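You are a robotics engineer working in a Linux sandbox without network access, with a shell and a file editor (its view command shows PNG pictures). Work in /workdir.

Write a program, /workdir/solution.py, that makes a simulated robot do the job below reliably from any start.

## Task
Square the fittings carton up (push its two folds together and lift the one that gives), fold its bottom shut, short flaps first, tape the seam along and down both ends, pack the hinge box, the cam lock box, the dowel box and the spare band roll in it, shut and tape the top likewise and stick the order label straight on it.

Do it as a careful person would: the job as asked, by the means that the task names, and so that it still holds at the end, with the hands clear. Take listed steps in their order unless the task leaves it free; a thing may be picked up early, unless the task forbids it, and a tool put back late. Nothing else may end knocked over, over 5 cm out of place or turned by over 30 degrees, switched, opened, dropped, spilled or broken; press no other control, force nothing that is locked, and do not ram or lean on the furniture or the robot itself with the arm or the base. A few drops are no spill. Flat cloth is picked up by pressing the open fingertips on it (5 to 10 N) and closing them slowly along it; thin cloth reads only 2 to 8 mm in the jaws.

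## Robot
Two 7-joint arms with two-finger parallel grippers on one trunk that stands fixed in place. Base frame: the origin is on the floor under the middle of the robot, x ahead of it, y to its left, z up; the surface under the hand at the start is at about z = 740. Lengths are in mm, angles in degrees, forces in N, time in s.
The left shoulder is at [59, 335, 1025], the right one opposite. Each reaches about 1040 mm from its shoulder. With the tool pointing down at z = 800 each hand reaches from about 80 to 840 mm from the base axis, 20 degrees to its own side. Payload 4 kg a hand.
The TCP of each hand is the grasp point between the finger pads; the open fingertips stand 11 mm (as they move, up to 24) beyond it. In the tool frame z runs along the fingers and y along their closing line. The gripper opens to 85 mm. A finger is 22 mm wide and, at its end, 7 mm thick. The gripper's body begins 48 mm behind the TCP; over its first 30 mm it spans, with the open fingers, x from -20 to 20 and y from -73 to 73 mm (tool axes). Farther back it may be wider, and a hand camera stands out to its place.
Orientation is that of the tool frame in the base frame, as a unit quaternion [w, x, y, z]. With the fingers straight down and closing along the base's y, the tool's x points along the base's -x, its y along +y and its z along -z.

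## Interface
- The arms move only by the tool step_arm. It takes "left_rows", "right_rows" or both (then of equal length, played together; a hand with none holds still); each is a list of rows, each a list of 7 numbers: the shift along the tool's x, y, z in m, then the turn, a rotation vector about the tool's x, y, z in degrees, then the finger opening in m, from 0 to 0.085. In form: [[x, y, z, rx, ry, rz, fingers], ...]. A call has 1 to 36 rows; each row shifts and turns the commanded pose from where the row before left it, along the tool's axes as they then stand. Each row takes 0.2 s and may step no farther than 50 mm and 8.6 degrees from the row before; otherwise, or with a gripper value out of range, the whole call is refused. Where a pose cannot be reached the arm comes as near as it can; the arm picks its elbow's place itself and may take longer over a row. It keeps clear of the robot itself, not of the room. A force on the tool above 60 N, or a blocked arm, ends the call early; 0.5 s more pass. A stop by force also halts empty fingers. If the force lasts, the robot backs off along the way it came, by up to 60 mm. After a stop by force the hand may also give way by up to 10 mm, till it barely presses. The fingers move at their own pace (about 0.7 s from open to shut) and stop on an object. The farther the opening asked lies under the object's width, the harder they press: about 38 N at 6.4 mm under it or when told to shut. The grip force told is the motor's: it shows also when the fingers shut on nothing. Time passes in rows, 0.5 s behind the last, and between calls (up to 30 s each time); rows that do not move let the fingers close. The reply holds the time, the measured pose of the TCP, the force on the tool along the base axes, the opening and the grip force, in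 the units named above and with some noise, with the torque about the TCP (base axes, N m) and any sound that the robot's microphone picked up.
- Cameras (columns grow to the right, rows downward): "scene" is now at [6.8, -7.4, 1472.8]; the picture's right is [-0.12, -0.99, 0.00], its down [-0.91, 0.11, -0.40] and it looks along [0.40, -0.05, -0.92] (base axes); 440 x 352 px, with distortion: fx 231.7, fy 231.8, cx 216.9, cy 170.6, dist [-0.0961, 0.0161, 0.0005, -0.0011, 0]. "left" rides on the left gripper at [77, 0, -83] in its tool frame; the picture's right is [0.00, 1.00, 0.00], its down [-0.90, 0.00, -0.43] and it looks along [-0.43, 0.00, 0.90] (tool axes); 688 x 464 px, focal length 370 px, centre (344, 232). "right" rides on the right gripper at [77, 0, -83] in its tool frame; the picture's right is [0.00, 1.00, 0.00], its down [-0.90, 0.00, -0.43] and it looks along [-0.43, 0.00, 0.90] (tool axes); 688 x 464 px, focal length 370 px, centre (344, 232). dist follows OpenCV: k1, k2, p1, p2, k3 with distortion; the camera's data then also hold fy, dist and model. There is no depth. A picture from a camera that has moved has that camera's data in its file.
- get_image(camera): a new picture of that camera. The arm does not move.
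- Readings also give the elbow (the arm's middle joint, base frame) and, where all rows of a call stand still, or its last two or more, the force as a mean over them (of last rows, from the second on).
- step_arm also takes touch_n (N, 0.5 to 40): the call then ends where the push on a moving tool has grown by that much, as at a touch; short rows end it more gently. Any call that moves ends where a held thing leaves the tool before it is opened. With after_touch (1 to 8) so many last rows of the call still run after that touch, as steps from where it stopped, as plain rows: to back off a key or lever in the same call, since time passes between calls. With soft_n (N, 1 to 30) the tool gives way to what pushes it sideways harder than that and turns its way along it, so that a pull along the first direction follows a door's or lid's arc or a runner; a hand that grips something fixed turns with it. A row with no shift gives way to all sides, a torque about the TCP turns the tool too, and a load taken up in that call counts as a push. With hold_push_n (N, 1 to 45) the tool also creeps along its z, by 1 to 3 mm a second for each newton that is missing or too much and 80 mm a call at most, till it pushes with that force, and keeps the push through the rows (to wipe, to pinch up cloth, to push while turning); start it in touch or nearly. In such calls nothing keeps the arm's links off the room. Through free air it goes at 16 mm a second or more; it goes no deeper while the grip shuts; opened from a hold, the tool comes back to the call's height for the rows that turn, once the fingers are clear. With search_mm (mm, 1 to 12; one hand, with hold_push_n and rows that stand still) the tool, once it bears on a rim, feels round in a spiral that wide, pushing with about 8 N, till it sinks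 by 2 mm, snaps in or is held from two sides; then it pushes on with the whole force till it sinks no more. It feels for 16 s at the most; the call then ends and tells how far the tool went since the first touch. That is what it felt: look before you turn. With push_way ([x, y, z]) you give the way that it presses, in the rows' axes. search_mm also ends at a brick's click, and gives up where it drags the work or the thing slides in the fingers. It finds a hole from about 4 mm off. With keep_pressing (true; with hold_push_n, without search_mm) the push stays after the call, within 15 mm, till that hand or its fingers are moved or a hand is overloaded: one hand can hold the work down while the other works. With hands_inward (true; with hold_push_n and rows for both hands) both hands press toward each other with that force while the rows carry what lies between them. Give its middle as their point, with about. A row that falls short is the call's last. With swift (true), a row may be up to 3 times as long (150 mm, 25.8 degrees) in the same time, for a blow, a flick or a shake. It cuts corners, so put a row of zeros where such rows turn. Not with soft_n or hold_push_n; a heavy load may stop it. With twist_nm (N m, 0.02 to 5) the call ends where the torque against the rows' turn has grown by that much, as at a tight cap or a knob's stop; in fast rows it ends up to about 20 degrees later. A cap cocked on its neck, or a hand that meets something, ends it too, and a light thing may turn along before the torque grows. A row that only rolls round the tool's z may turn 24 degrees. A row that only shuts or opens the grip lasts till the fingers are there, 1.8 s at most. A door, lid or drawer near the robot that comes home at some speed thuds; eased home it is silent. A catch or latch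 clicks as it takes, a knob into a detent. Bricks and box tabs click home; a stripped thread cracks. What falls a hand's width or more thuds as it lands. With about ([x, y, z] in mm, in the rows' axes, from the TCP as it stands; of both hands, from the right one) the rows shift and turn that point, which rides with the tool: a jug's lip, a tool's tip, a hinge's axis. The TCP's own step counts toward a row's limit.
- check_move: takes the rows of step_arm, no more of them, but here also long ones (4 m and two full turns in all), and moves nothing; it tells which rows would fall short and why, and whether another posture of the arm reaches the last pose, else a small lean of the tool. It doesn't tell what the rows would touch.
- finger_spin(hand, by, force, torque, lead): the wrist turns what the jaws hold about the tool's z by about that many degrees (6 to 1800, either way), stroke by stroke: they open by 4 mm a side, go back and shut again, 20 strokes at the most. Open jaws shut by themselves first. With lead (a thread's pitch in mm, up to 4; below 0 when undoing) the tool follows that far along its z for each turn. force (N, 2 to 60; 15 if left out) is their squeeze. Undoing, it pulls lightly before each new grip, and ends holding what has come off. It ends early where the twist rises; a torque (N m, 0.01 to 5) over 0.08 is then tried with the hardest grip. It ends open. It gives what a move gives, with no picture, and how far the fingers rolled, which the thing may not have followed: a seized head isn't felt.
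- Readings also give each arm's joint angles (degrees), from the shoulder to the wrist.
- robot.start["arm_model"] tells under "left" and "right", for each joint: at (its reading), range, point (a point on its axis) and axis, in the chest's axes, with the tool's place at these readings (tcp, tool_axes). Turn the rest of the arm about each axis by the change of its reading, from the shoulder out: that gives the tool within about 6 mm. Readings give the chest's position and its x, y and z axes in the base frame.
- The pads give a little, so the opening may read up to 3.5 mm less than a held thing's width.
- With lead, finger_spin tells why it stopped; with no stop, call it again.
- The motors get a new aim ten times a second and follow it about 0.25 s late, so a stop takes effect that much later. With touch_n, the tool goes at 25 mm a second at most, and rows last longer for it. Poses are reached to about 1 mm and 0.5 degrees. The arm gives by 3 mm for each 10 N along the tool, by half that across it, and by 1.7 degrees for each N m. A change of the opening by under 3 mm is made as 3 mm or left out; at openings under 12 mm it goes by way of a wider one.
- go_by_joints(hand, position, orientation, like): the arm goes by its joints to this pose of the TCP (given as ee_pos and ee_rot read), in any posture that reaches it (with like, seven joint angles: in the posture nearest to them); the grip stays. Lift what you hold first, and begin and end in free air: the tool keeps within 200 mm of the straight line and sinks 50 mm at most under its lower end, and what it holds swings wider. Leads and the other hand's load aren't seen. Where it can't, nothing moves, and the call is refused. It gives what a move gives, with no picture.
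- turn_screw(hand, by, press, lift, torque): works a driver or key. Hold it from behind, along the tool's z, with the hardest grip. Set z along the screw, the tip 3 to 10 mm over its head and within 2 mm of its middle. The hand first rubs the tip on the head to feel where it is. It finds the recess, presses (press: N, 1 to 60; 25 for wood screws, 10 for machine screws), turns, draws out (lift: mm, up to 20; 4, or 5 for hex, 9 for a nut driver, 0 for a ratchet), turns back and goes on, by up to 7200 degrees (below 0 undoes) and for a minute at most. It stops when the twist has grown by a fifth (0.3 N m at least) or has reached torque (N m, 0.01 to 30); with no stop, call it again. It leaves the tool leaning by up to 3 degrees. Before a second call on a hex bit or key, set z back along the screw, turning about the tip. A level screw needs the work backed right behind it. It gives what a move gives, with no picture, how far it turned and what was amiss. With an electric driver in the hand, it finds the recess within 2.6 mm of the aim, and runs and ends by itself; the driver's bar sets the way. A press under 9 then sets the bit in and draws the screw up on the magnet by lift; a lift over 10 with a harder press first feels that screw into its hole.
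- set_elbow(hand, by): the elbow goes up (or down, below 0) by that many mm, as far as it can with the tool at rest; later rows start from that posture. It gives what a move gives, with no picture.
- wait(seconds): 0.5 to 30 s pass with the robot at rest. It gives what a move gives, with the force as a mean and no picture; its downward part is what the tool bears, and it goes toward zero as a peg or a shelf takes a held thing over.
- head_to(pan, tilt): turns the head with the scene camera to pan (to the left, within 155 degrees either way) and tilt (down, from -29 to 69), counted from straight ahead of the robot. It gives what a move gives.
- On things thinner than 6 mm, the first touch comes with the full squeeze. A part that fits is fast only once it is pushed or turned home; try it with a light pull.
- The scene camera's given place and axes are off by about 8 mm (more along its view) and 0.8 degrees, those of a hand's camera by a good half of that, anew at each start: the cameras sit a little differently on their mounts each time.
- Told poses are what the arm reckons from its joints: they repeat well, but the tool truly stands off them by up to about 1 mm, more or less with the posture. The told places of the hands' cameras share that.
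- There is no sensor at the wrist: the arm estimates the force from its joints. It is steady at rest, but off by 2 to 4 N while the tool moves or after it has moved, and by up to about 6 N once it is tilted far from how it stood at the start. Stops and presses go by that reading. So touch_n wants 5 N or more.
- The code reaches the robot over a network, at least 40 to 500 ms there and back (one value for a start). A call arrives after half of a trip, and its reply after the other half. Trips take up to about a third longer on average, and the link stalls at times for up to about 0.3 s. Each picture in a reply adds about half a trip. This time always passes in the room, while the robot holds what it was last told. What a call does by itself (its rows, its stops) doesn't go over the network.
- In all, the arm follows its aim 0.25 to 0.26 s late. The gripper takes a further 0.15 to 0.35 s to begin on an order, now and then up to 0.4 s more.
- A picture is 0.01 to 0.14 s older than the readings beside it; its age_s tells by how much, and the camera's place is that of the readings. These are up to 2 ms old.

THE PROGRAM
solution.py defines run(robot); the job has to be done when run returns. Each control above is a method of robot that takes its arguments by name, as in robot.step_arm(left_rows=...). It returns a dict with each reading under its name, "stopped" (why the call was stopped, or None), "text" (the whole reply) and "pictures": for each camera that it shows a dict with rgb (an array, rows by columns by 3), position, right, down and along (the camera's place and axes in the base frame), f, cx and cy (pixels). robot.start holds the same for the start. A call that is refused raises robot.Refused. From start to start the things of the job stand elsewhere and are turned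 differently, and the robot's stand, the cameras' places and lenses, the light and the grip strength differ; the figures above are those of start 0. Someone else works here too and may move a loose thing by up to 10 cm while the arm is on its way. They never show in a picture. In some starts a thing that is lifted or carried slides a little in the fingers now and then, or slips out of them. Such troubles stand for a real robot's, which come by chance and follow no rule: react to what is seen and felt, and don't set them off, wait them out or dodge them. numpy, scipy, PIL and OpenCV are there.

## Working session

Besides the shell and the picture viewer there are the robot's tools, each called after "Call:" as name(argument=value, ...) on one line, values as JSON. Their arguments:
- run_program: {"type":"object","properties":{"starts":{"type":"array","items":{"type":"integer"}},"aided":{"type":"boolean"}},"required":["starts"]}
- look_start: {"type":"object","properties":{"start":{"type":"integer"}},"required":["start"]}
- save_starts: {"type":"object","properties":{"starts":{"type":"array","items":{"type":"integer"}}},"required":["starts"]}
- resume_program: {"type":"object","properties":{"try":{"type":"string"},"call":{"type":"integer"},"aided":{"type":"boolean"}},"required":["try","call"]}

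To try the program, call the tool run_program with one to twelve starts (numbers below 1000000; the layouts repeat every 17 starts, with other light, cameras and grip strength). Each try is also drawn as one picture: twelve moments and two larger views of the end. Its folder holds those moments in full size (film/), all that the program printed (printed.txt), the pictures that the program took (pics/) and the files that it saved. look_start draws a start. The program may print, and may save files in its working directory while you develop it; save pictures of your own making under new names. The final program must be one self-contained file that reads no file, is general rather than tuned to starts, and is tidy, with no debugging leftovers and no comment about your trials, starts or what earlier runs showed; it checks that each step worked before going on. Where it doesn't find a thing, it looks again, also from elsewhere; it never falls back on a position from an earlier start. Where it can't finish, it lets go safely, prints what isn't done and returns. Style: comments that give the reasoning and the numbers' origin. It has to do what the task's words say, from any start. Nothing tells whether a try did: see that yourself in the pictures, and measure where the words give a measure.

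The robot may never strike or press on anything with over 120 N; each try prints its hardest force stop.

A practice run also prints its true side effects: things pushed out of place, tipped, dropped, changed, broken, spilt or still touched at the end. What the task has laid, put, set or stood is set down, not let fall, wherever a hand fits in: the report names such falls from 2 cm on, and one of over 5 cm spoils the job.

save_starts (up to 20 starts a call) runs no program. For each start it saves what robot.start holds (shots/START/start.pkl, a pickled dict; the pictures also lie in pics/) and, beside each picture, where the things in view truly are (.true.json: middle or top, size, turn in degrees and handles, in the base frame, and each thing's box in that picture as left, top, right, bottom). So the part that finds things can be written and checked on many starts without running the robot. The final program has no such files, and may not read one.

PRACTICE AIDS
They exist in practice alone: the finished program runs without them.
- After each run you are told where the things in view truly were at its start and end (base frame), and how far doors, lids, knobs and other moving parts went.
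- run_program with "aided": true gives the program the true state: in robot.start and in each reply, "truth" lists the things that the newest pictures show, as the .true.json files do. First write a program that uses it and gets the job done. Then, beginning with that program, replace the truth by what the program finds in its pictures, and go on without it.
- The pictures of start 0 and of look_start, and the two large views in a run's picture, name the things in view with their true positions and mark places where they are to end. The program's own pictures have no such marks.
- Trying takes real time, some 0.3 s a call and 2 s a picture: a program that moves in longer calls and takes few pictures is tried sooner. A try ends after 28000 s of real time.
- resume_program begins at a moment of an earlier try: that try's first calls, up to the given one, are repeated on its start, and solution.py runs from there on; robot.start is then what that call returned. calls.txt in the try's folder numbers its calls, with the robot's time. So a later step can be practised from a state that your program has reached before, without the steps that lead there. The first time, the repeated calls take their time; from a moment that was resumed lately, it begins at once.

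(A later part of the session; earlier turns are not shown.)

```bash
cd /workdir && ls && wc -l src/*.py && cat sh.sh ev.sh mk.sh res.sh
```

```text
__pycache__
cs.py
dev
ed.py
ev.sh
fake.py
feas.py
feas2.py
fit.py
fit2.py
fv.sh
kin.py
lab.py
last.sh
lay.py
lg.sh
m.py
mk.sh
pics
res.sh
runs
see.sh
sh.sh
shots
solution.py
src
src_047
src_050
src_054
src_old
start0
sub.py
summ.py
summ2.py
t1.py
t10.py
t2.py
t3.py
t4.py
t5.py
t6.py
t9.py
tables.json
ut.py
v
vt.py
   436 src/core.py
   153 src/dbg.py
    18 src/e1.py
    21 src/e2.py
    20 src/e3.py
    18 src/e4.py
    23 src/e5.py
    19 src/e6.py
   544 src/eyes.py
   363 src/job.py
    38 src/job0.py
    33 src/plan.py
    21 src/rec.py
   924 src/skills.py
     1 src/state.py
     4 src/stop5.py
  2636 total
#!/bin/bash
# like ev.sh but without the flap angles
W=600 ./ev.sh "$@" | sed -E 's/ W [^ ]* [^ ]* [^ ]* B [^ ]* [^ ]* [^ ]* [^ ]* T [^ ]* [^ ]* [^ ]* [^ ]*//' | cut -c1-${W:-200}
#!/bin/bash
# ev.sh dir pattern [after] [before]
sed 's/ *#.*//; s/the commanded pose.*//; s/the force on the tool changed by as much as was asked/TOUCH/; s/ cpu.*//' /workdir/runs/$1/log.txt | grep -E -A${3:-0} -B${4:-0} "$2" | cut -c1-${W:-190}
#!/bin/bash
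cd /workdir; cat $(for f in "$@"; do echo src/$f.py; done) > solution.py; python3 -m py_compile solution.py
#!/bin/bash
# res.sh run call [extra src]: solution.py that resumes from that state
cd /workdir; r=$1; c=$2; shift; shift
echo "STATE = $(cat runs/$r/state$c.txt)" > src/state.py; ./mk.sh core eyes skills job dbg state "$@"
```

```bash
cd /workdir && cat src/core.py
```

```text
import math
import re
from contextlib import suppress
from itertools import product

import cv2
import numpy as np
from scipy.optimize import least_squares
from scipy.spatial import KDTree
from scipy.spatial.distance import cdist
from scipy.spatial.transform import Rotation

LEFT, RIGHT = 'left', 'right'
HANDS = (LEFT, RIGHT)
SIDE = {LEFT: 1, RIGHT: -1}
X, Y, Z = np.eye(3)
TABLE = 740.0


class Trouble(Exception):
    """A step did not work out."""


class Slipped(Trouble):
    """What a hand carried has left its fingers."""


class FellShort(Trouble):
    """A hand did not get where it was sent."""


class Refusal(Trouble):
    """The robot would not make a move."""


def expect(good, what):
    if not good:
        raise Trouble(what)


# ---------------------------------------------------------------- geometry

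def vec(*a):
    return np.array(a, float)


def norm(v):
    return float(np.linalg.norm(v))


def unit(v):
    return np.asarray(v, float) / norm(v)


def sin(a):
    return math.sin(math.radians(a))


def cos(a):
    return math.cos(math.radians(a))


def wrap(a, period=360):
    return (a + period / 2) % period - period / 2


def heading(yaw):
    return vec(cos(yaw), sin(yaw), 0)


def yaw_of(v):
    return math.degrees(math.atan2(v[1], v[0]))


def turned(axis, angle):
    return Rotation.from_rotvec(unit(axis) * math.radians(angle)).as_matrix()


def rotvec(R):
    return Rotation.from_matrix(R).as_rotvec()


def matrix(rv):
    return Rotation.from_rotvec(rv).as_matrix()


def skew(vectors):
    """The matrices of the cross products with these vectors."""
    return np.tensordot(vectors, [[[0, 0, 0], [0, 0, -1], [0, 1, 0]], [[0, 0, 1], [0, 0, 0], [-1, 0, 0]],
                                  [[0, -1, 0], [1, 0, 0], [0, 0, 0]]], 1)


def frame(z, x):
    """Tool axes with the fingers along z and the camera on the side of x."""
    z = unit(z)
    x = unit(x - z * (z @ x))
    return np.column_stack([x, np.cross(z, x), z])


def leaning(way, angle):
    """Direction of fingers that point down and, by angle, toward way."""
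    return -Z * cos(angle) + way * sin(angle)


def tip_length(opening):
    """How far the fingertips stand beyond the TCP; they swing on an arc."""
    return float(np.interp(opening, [0, 20, 40, 60, 85], [23, 23.5, 21.8, 18, 10.3]))


def by_tip(point, R, opening=0):
    """The pose that has the middle between the fingertips at point."""
    return point - R[:, 2] * tip_length(opening), R, opening


def shifted(pose, by):
    return (pose[0] + by,) + tuple(pose[1:])


def despite(slide, pose):
    """The pose that brings a thing which has slid in the fingers to where it would be at pose."""
    R = pose[1] @ turned(Y, -slide[2])
    return (pose[0] - R @ (slide[0], 0, slide[1]), R) + tuple(pose[2:])


class Place:
    """A thing's middle and yaw; u runs along it and w across, to the left of u."""

    def __init__(self, x, y, z, yaw):
        self.middle, self.yaw = vec(x, y, z), yaw
        self.u, self.w = heading(yaw), heading(yaw + 90)

    def at(self, u=0, w=0, z=0):
        return self.middle + u * self.u + w * self.w + z * Z

    def put(self, points):
        """From the thing's own axes into the robot's."""
        return self.middle + points @ np.array([self.u, self.w, Z])

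    def near(self, other, mm, deg):
        return norm((other.middle - self.middle)[:2]) < mm and abs(wrap(other.yaw - self.yaw, 180)) < deg

    def but(self, z=None, yaw=None):
        return Place(*self.middle[:2], self.middle[2] if z is None else z, self.yaw if yaw is None else yaw)

    def toward(self, other, f):
        return Place(*self.middle + f * (other.middle - self.middle), self.yaw + f * (other.yaw - self.yaw))

    def facing(self, yaw):
        """The same place of a symmetric thing, with u as near to yaw as can be."""
        return self.but(yaw=yaw + wrap(self.yaw - yaw, 180))


# ---------------------------------------------------------------- the arms

UPPER_ARM, FOREARM, WRIST = 421.0, 315.0, 308.0     # by the arm model; the last is from the wrist's bend to the TCP
END_MARGIN = vec(20, 15, 20, 6, 20, 12, 20)         # degrees that each joint should stay off its ends
NEAR, FAR = 250, 730    # wrist to shoulder, with the elbow at the ends of its range


class Arm:
    """Kinematics from the robot's own arm model, to choose poses that it can follow."""

    def __init__(self, model, chest):
        self.q0 = vec(*model['at'])
        self.limit, self.middle = np.max(model['range'], 1), np.mean(model['range'], 1)
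        self.points = np.array(model['point']) + chest
        self.axes = np.array([unit(a) for a in model['axis']])
        self.cross = skew(self.axes)
        self.tcp = vec(*model['tcp']) + chest
        self.tool = matrix(rotvec(np.array(model['tool_axes']).T))
        self.shoulder = self.points[1]
        self.wall = -700        # y of the wall on the right

    def forward(self, q):
        R, t, points, axes = np.eye(3), np.zeros(3), [], []
        for p, a, K, d in zip(self.points, self.axes, self.cross, np.radians(q - self.q0)):
            points.append(R @ p + t)
            axes.append(R @ a)
            R = R @ (np.eye(3) + math.sin(d) * K + (1 - math.cos(d)) * K @ K)
            t = points[-1] - R @ p
        return R @ self.tcp + t, R @ self.tool, np.array(points), np.array(axes)

    def _jacobian(self, q):
        p, R, points, axes = self.forward(q)
        return p, R, np.vstack([np.einsum('ijk,ik->ji', skew(axes), p - points) / 300, axes.T])

    def follow(self, q, pose):
        """The joints at pose and the miss in mm, if the arm goes there from q by the least joint motion, as it does."""
        for _ in range(12):
            p, R, J = self._jacobian(q)
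            miss = np.r_[(pose[0] - p) / 300, rotvec(pose[1] @ R.T)]
            if norm(miss) < .005:
                break
            dq = J.T @ np.linalg.solve(J @ J.T + 1e-4 * np.eye(6), miss * min(1, .25 / norm(miss)))
            q = np.clip(q + np.degrees(dq), -self.limit + 2 * self.middle, self.limit)
        return q, 300 * norm(miss)

    def swivel(self, q):
        """How far the elbow is swung outward from straight up, about the line from shoulder to wrist."""
        points = self.forward(q)[2]
        line = unit(points[5] - points[1])
        up = unit(Z - line * line[2])
        elbow = points[3] - points[1]
        return math.degrees(math.atan2(elbow @ np.cross(up, line) * np.sign(self.shoulder[1]), elbow @ up))

    def postures(self, pose, bend=1):
        """Joint angles for a pose with the elbow swung out by various angles, and the wrist bent that way (1 or -1).

        They are worked out for an arm without its small offsets, which stands straight up at zero, and then refined."""
        out = pose[0] - WRIST * pose[1][:, 2] - self.shoulder
        line, d = unit(out), np.clip(norm(out), NEAR, FAR)
        up = unit(Z - line * line[2])
        along = (d * d + UPPER_ARM ** 2 - FOREARM ** 2) / (2 * d)
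        _, upright, _, axes = self.forward(np.zeros(7))
        for swivel in (0, 15, 28, 40, 52, 65, 80):
            aside = cos(swivel) * up + sin(swivel) * np.cross(up, line) * np.sign(self.shoulder[1])
            elbow = along * line + math.sqrt(UPPER_ARM ** 2 - along ** 2) * aside
            upper, fore = frame(elbow, line), frame(d * line - elbow, -elbow)
            a, b, c = Rotation.from_matrix(fore.T @ pose[1] @ upright.T).as_euler('ZYZ', True)
            q = vec(*Rotation.from_matrix(upper).as_euler('ZYZ', True), math.degrees(math.acos(upper[:, 2] @ fore[:, 2])),
                    a + 90 - 90 * bend, bend * b, c + 90 - 90 * bend)
            q, miss = self.follow(wrap(q) * np.sign(axes.sum(1)), pose)
            if miss < 2 and (abs(q - self.middle) < self.limit - self.middle - 3).all():
                yield q

    def strain(self, q, poses):
        """How badly the arm follows the poses from q: misses, joints near their ends, the elbow near the wall
        or the table, inward or far out, the upper arm so upright that the shoulder may go over, and the forearm turned over."""
        worst = 0
        for pose in poses:
            q, miss = self.follow(q, pose)
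            ends = np.maximum(0, abs(q - self.middle) - (self.limit - self.middle - END_MARGIN))
            swivel, joints = self.swivel(q), self.forward(q)[2]
            wall = max(0, self.wall + 90 - joints[:, 1].min(), TABLE + 190 - joints[3, 2])
            worst = max(worst, max(0, miss - 2) + (ends ** 2).sum() / 15 + (wall / 8) ** 2
                        + (max(0, 10 - swivel) / 8) ** 2 + (max(0, swivel - 50) / 20) ** 2
                        + (np.clip(16 - q[1], 0, 22) / 3.5) ** 2 + (max(0, abs(q[4]) - 105) / 12) ** 2)
        return worst

    def room(self, *poses):
        """The least margin of the poses in mm: to the wrist's reach, and at 4 mm a degree to the end of its bend."""
        margins = []
        for p, R, *_ in poses:
            out = p - WRIST * R[:, 2] - self.shoulder
            d = np.clip(norm(out), NEAR, FAR)
            elbow = math.acos((FOREARM ** 2 + d * d - UPPER_ARM ** 2) / (2 * FOREARM * d))
            bend = math.degrees(math.acos(unit(out) @ R[:, 2]) - .8 * elbow)
            margins += [FAR - norm(out), norm(out) - NEAR - 20, 4 * (self.limit[5] - bend)]
        return min(margins)

    def within_reach(self, pose):
        """The pose, shifted toward or away from the shoulder as far as it needs."""
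        out = unit(pose[0] - WRIST * pose[1][:, 2] - self.shoulder)
        tries = [shifted(pose, d * out) for d in (0, -15, 15, -30, 30, -50, 50, -75, 75, -100, 100, -130)]
        return max(tries, key=lambda t: min(self.room(t), 15))


class Body:
    """The robot, moved by absolute poses (position, axes, opening); None leaves a part as it is."""

    def __init__(self, robot):
        self.robot, self.now = robot, dict(robot.start)
        chest = vec(*self.now['chest position'])
        self.arm = {h: Arm(self.now['arm_model'][h], chest) for h in HANDS}
        self.aim = {h: (*self.pose(h), self.opening(h)) for h in HANDS}
        self.carrying, self.width = {}, {}      # by hand: the name of the thing, and the opening on it
        self.grasp, self.heard = None, ''       # how the gun is held; the sounds of late

    def call(self, name, **arguments):
        try:
            reply = getattr(self.robot, name)(**arguments)
        except self.robot.Refused as refusal:
            raise Refusal(f'the robot refused {name}: {refusal}')
        self.now.update(reply)
        self.heard += ' '.join(re.findall('heard:(.*)', reply['text']))
        stop = reply.get('stopped') or ''
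        if stop:    # any stop sets the aims of both hands to where they are
            self.aim = {h: (*self.pose(h), self.aim[h][2]) for h in HANDS}
        for h in self.carrying:
            if ('left the tool' in stop and h + ' hand' in stop or self.now[h + '_grip_force'] < 4
                    or self.opening(h) < self.width[h] / 2 - 1):
                raise Slipped(f'the {self.carrying.pop(h)} slipped out of the fingers')
        return reply

    def hold(self, hand, name):
        self.carrying[hand], self.width[hand] = name, self.opening(hand)

    def pose(self, hand):
        w, x, y, z = self.now[hand + '_ee_rot']
        return vec(*self.now[hand + '_ee_pos']), Rotation.from_quat([x, y, z, w]).as_matrix()

    def opening(self, hand):
        return self.now[hand + '_opening']

    def joints(self, hand):
        return vec(*self.now[hand + '_joint angles'])

    def force(self, hand):
        return vec(*self.now[hand + '_wrist_force'])

    def lag(self, hand):
        """How far the tool is held off its aim: about 0.7 mm per newton, and less noisy than the force."""
        return self.pose(hand)[0] - self.aim[hand][0]

    def wait(self, seconds):
        self.call('wait', seconds=seconds)

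    def _rows(self, ways, mm, deg):
        """Cuts ways of equal length into steps of at most mm and deg."""
        rows, last = [], dict(self.aim)
        for goals in zip(*ways.values()):
            legs, n = {}, 1
            for h, goal in zip(ways, goals):
                new = tuple(a if b is None else b for a, b in zip(last[h], (*goal, None, None)))
                shift, turn = new[0] - last[h][0], rotvec(last[h][1].T @ new[1])
                n = max(n, math.ceil(max(norm(shift) / mm, math.degrees(norm(turn)) / deg) - 1e-6))
                legs[h], last[h] = (last[h], shift, turn, new[2]), new
            rows += [{h: (old[0] + shift * k / n, old[1] @ matrix(turn * k / n), opening)
                      for h, (old, shift, turn, opening) in legs.items()} for k in range(1, n + 1)]
        return rows

    def move(self, mm=40, deg=7, rest=1, touch=None, **ways):
        """Moves the named hands together through a pose or a list of poses each.

        Returns whether it ended at a touch."""
        ways = {h: way if isinstance(way, list) else [way] for h, way in ways.items()}
        rows = self._rows(ways, mm, deg)
        rows += rows[-1:] * rest
        stops = 0
        while rows:
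            before, batch = dict(self.aim), {h + '_rows': [] for h in rows[0]}
            for row in rows[:36]:
                for h, (p, R, opening) in row.items():
                    p0, R0, _ = self.aim[h]
                    step = [*R0.T @ (p - p0) / 1000, *np.degrees(rotvec(R0.T @ R)), min(opening, 85) / 1000]
                    batch[h + '_rows'].append([float(v) for v in step])
                    self.aim[h] = row[h]
            stop = self.call('step_arm', **batch, **({'touch_n': touch} if touch else {}))['stopped']
            if not stop:
                rows = rows[36:]
                continue
            if touch and 'as much as was asked' in stop:
                return True
            expect('left the tool' in stop and stops < 4, stop)
            # Two fingertips that only rested on card count as a grip too: go on from there.
            stops += 1
            done = re.search(r'row (\d+)', stop)
            rows = [{**before, **row} for row in rows[min(int(done[1]) if done else len(rows), len(rows), 36) - 1:]]
            rows = self._rows({h: [rows[0][h]] for h in HANDS}, mm, deg) + rows[1:]
        short = [h for h in ways if norm(self.lag(h)) > 24]
        for h in short:
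            self.aim[h] = (*self.pose(h), self.aim[h][2])
        if short:
            raise FellShort(f'the {short[0]} hand did not get where it was sent')
        return False

    def feel(self, **ways):
        """Moves slowly where nothing should be, and stops at a push of 12 N, well over the reading's drift."""
        expect(not self.move(mm=5, deg=3, touch=12, **ways), 'something is in the way')

    def shift(self, opening=None, mm=40, rest=1, **shifts):
        ways = {h: (self.aim[h][0] + by, None, opening) for h, by in shifts.items()}
        return self.move(mm=mm, rest=rest, **ways)

    def grip(self, hand, opening):
        self.move(rest=3, **{hand: (None, None, opening)})

    def route(self, hand, goal):
        """The strain and the poses of a way to goal through free air, rolling the way round that suits the wrist."""
        arm, (p0, R0, _) = self.arm[hand], self.aim[hand]
        axis = np.cross(R0[:, 2], goal[1][:, 2])
        tilt = axis / (norm(axis) + 1e-9) * math.atan2(norm(axis), R0[:, 2] @ goal[1][:, 2])
        roll = yaw_of(((matrix(tilt) @ R0).T @ goal[1])[:, 0])
        routes = []
        for r in (roll, roll - math.copysign(360, roll)):
            way = [arm.within_reach((p0 + f * (goal[0] - p0), matrix(f * tilt) @ R0 @ turned(Z, f * r), *goal[2:]))
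                   for f in np.arange(1, 8) / 8] + [goal]
            routes.append((arm.strain(self.joints(hand), way) + abs(r) / 100, way))
            if routes[0][0] < 4:
                break
        return min(routes, key=lambda route: route[0])

    def by_joints(self, hand, pose, like):
        """Where that is refused, the arm has to find a posture as it goes."""
        try:
            self.call('go_by_joints', hand=hand, position=pose[0].tolist(), like=like.tolist(),
                      orientation=np.roll(Rotation.from_matrix(pose[1]).as_quat(), 1).tolist())
            self.aim[hand] = (*pose[:2], self.aim[hand][2])
        except Refusal:
            pass

    def settle(self, hand, poses):
        """In free air: takes the posture from which the arm follows these poses best, if that gains anything."""
        arm, q, here = self.arm[hand], self.joints(hand), self.aim[hand]
        now = arm.strain(q, poses)
        if now < 2:
            return
        options = [(arm.strain(other, poses) + norm(other - q) / 100, other, here)
                   for bend in (1, -1) for other in arm.postures(here, bend)
                   if abs(other - q).max() < 100 or norm(arm.forward((q + other) / 2)[0] - here[0]) < 70]
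        # Turning the wrist over swings the tool wide, so that is done high over the table and away from the other hand.
        raised = [arm.within_reach(shifted(here, f * max(0, 1150 - here[0][2]) * Z)) for f in (1, .5)]
        high = next((pose for pose in raised if arm.strain(q, [(p, here[1]) for p in np.linspace(here[0], pose[0], 6)])
                     < arm.strain(q, [here]) + 15), here)
        alone = all(norm(high[0] - self.aim[h][0]) > 220 for h in HANDS if h != hand)
        if alone and hand not in self.carrying and min([now] + [option[0] for option in options]) > 8:
            options += [(arm.strain(other, [here] + poses) + 5, other, high)
                        for bend in (1, -1) for other in arm.postures(high, bend)]
        strain, best, pose = min(options, key=lambda option: option[0], default=(now, q, here))
        if strain < now - 1:
            if pose is not here:
                self.move(**{hand: pose})
            self.by_joints(hand, pose, best)
            if pose is not here:
                self.move(rest=2, **{hand: here})

    def fly(self, **goals):
        """Takes each hand through free air to a pose, or to the first of a list, ready for the rest of it."""
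        goals = {h: goal if isinstance(goal, list) else [goal] for h, goal in goals.items()}
        ways = {}
        for h, poses in goals.items():
            strain, ways[h] = self.route(h, poses[0])
            if strain > 9:
                self.settle(h, ways[h] + poses[1:])
        try:
            self.move(mm=48, deg=8.4, rest=2, **ways)
        except FellShort:
            # A joint has come to its end. High over the table, an empty hand may go on by its joints.
            for h, (goal, *_) in goals.items():
                postures = list(self.arm[h].postures(goal))
                if postures and h not in self.carrying and min(goal[0][2], self.aim[h][0][2]) > TABLE + 200:
                    self.by_joints(h, goal, min(postures, key=lambda q: self.arm[h].strain(q, [goal])))
            self.move(rest=2, **{h: poses[0] for h, poses in goals.items()})
        for h, poses in goals.items():
            self.settle(h, poses)
            self.aim[h] = (*self.pose(h), self.aim[h][2])       # relative rows add up small errors
```

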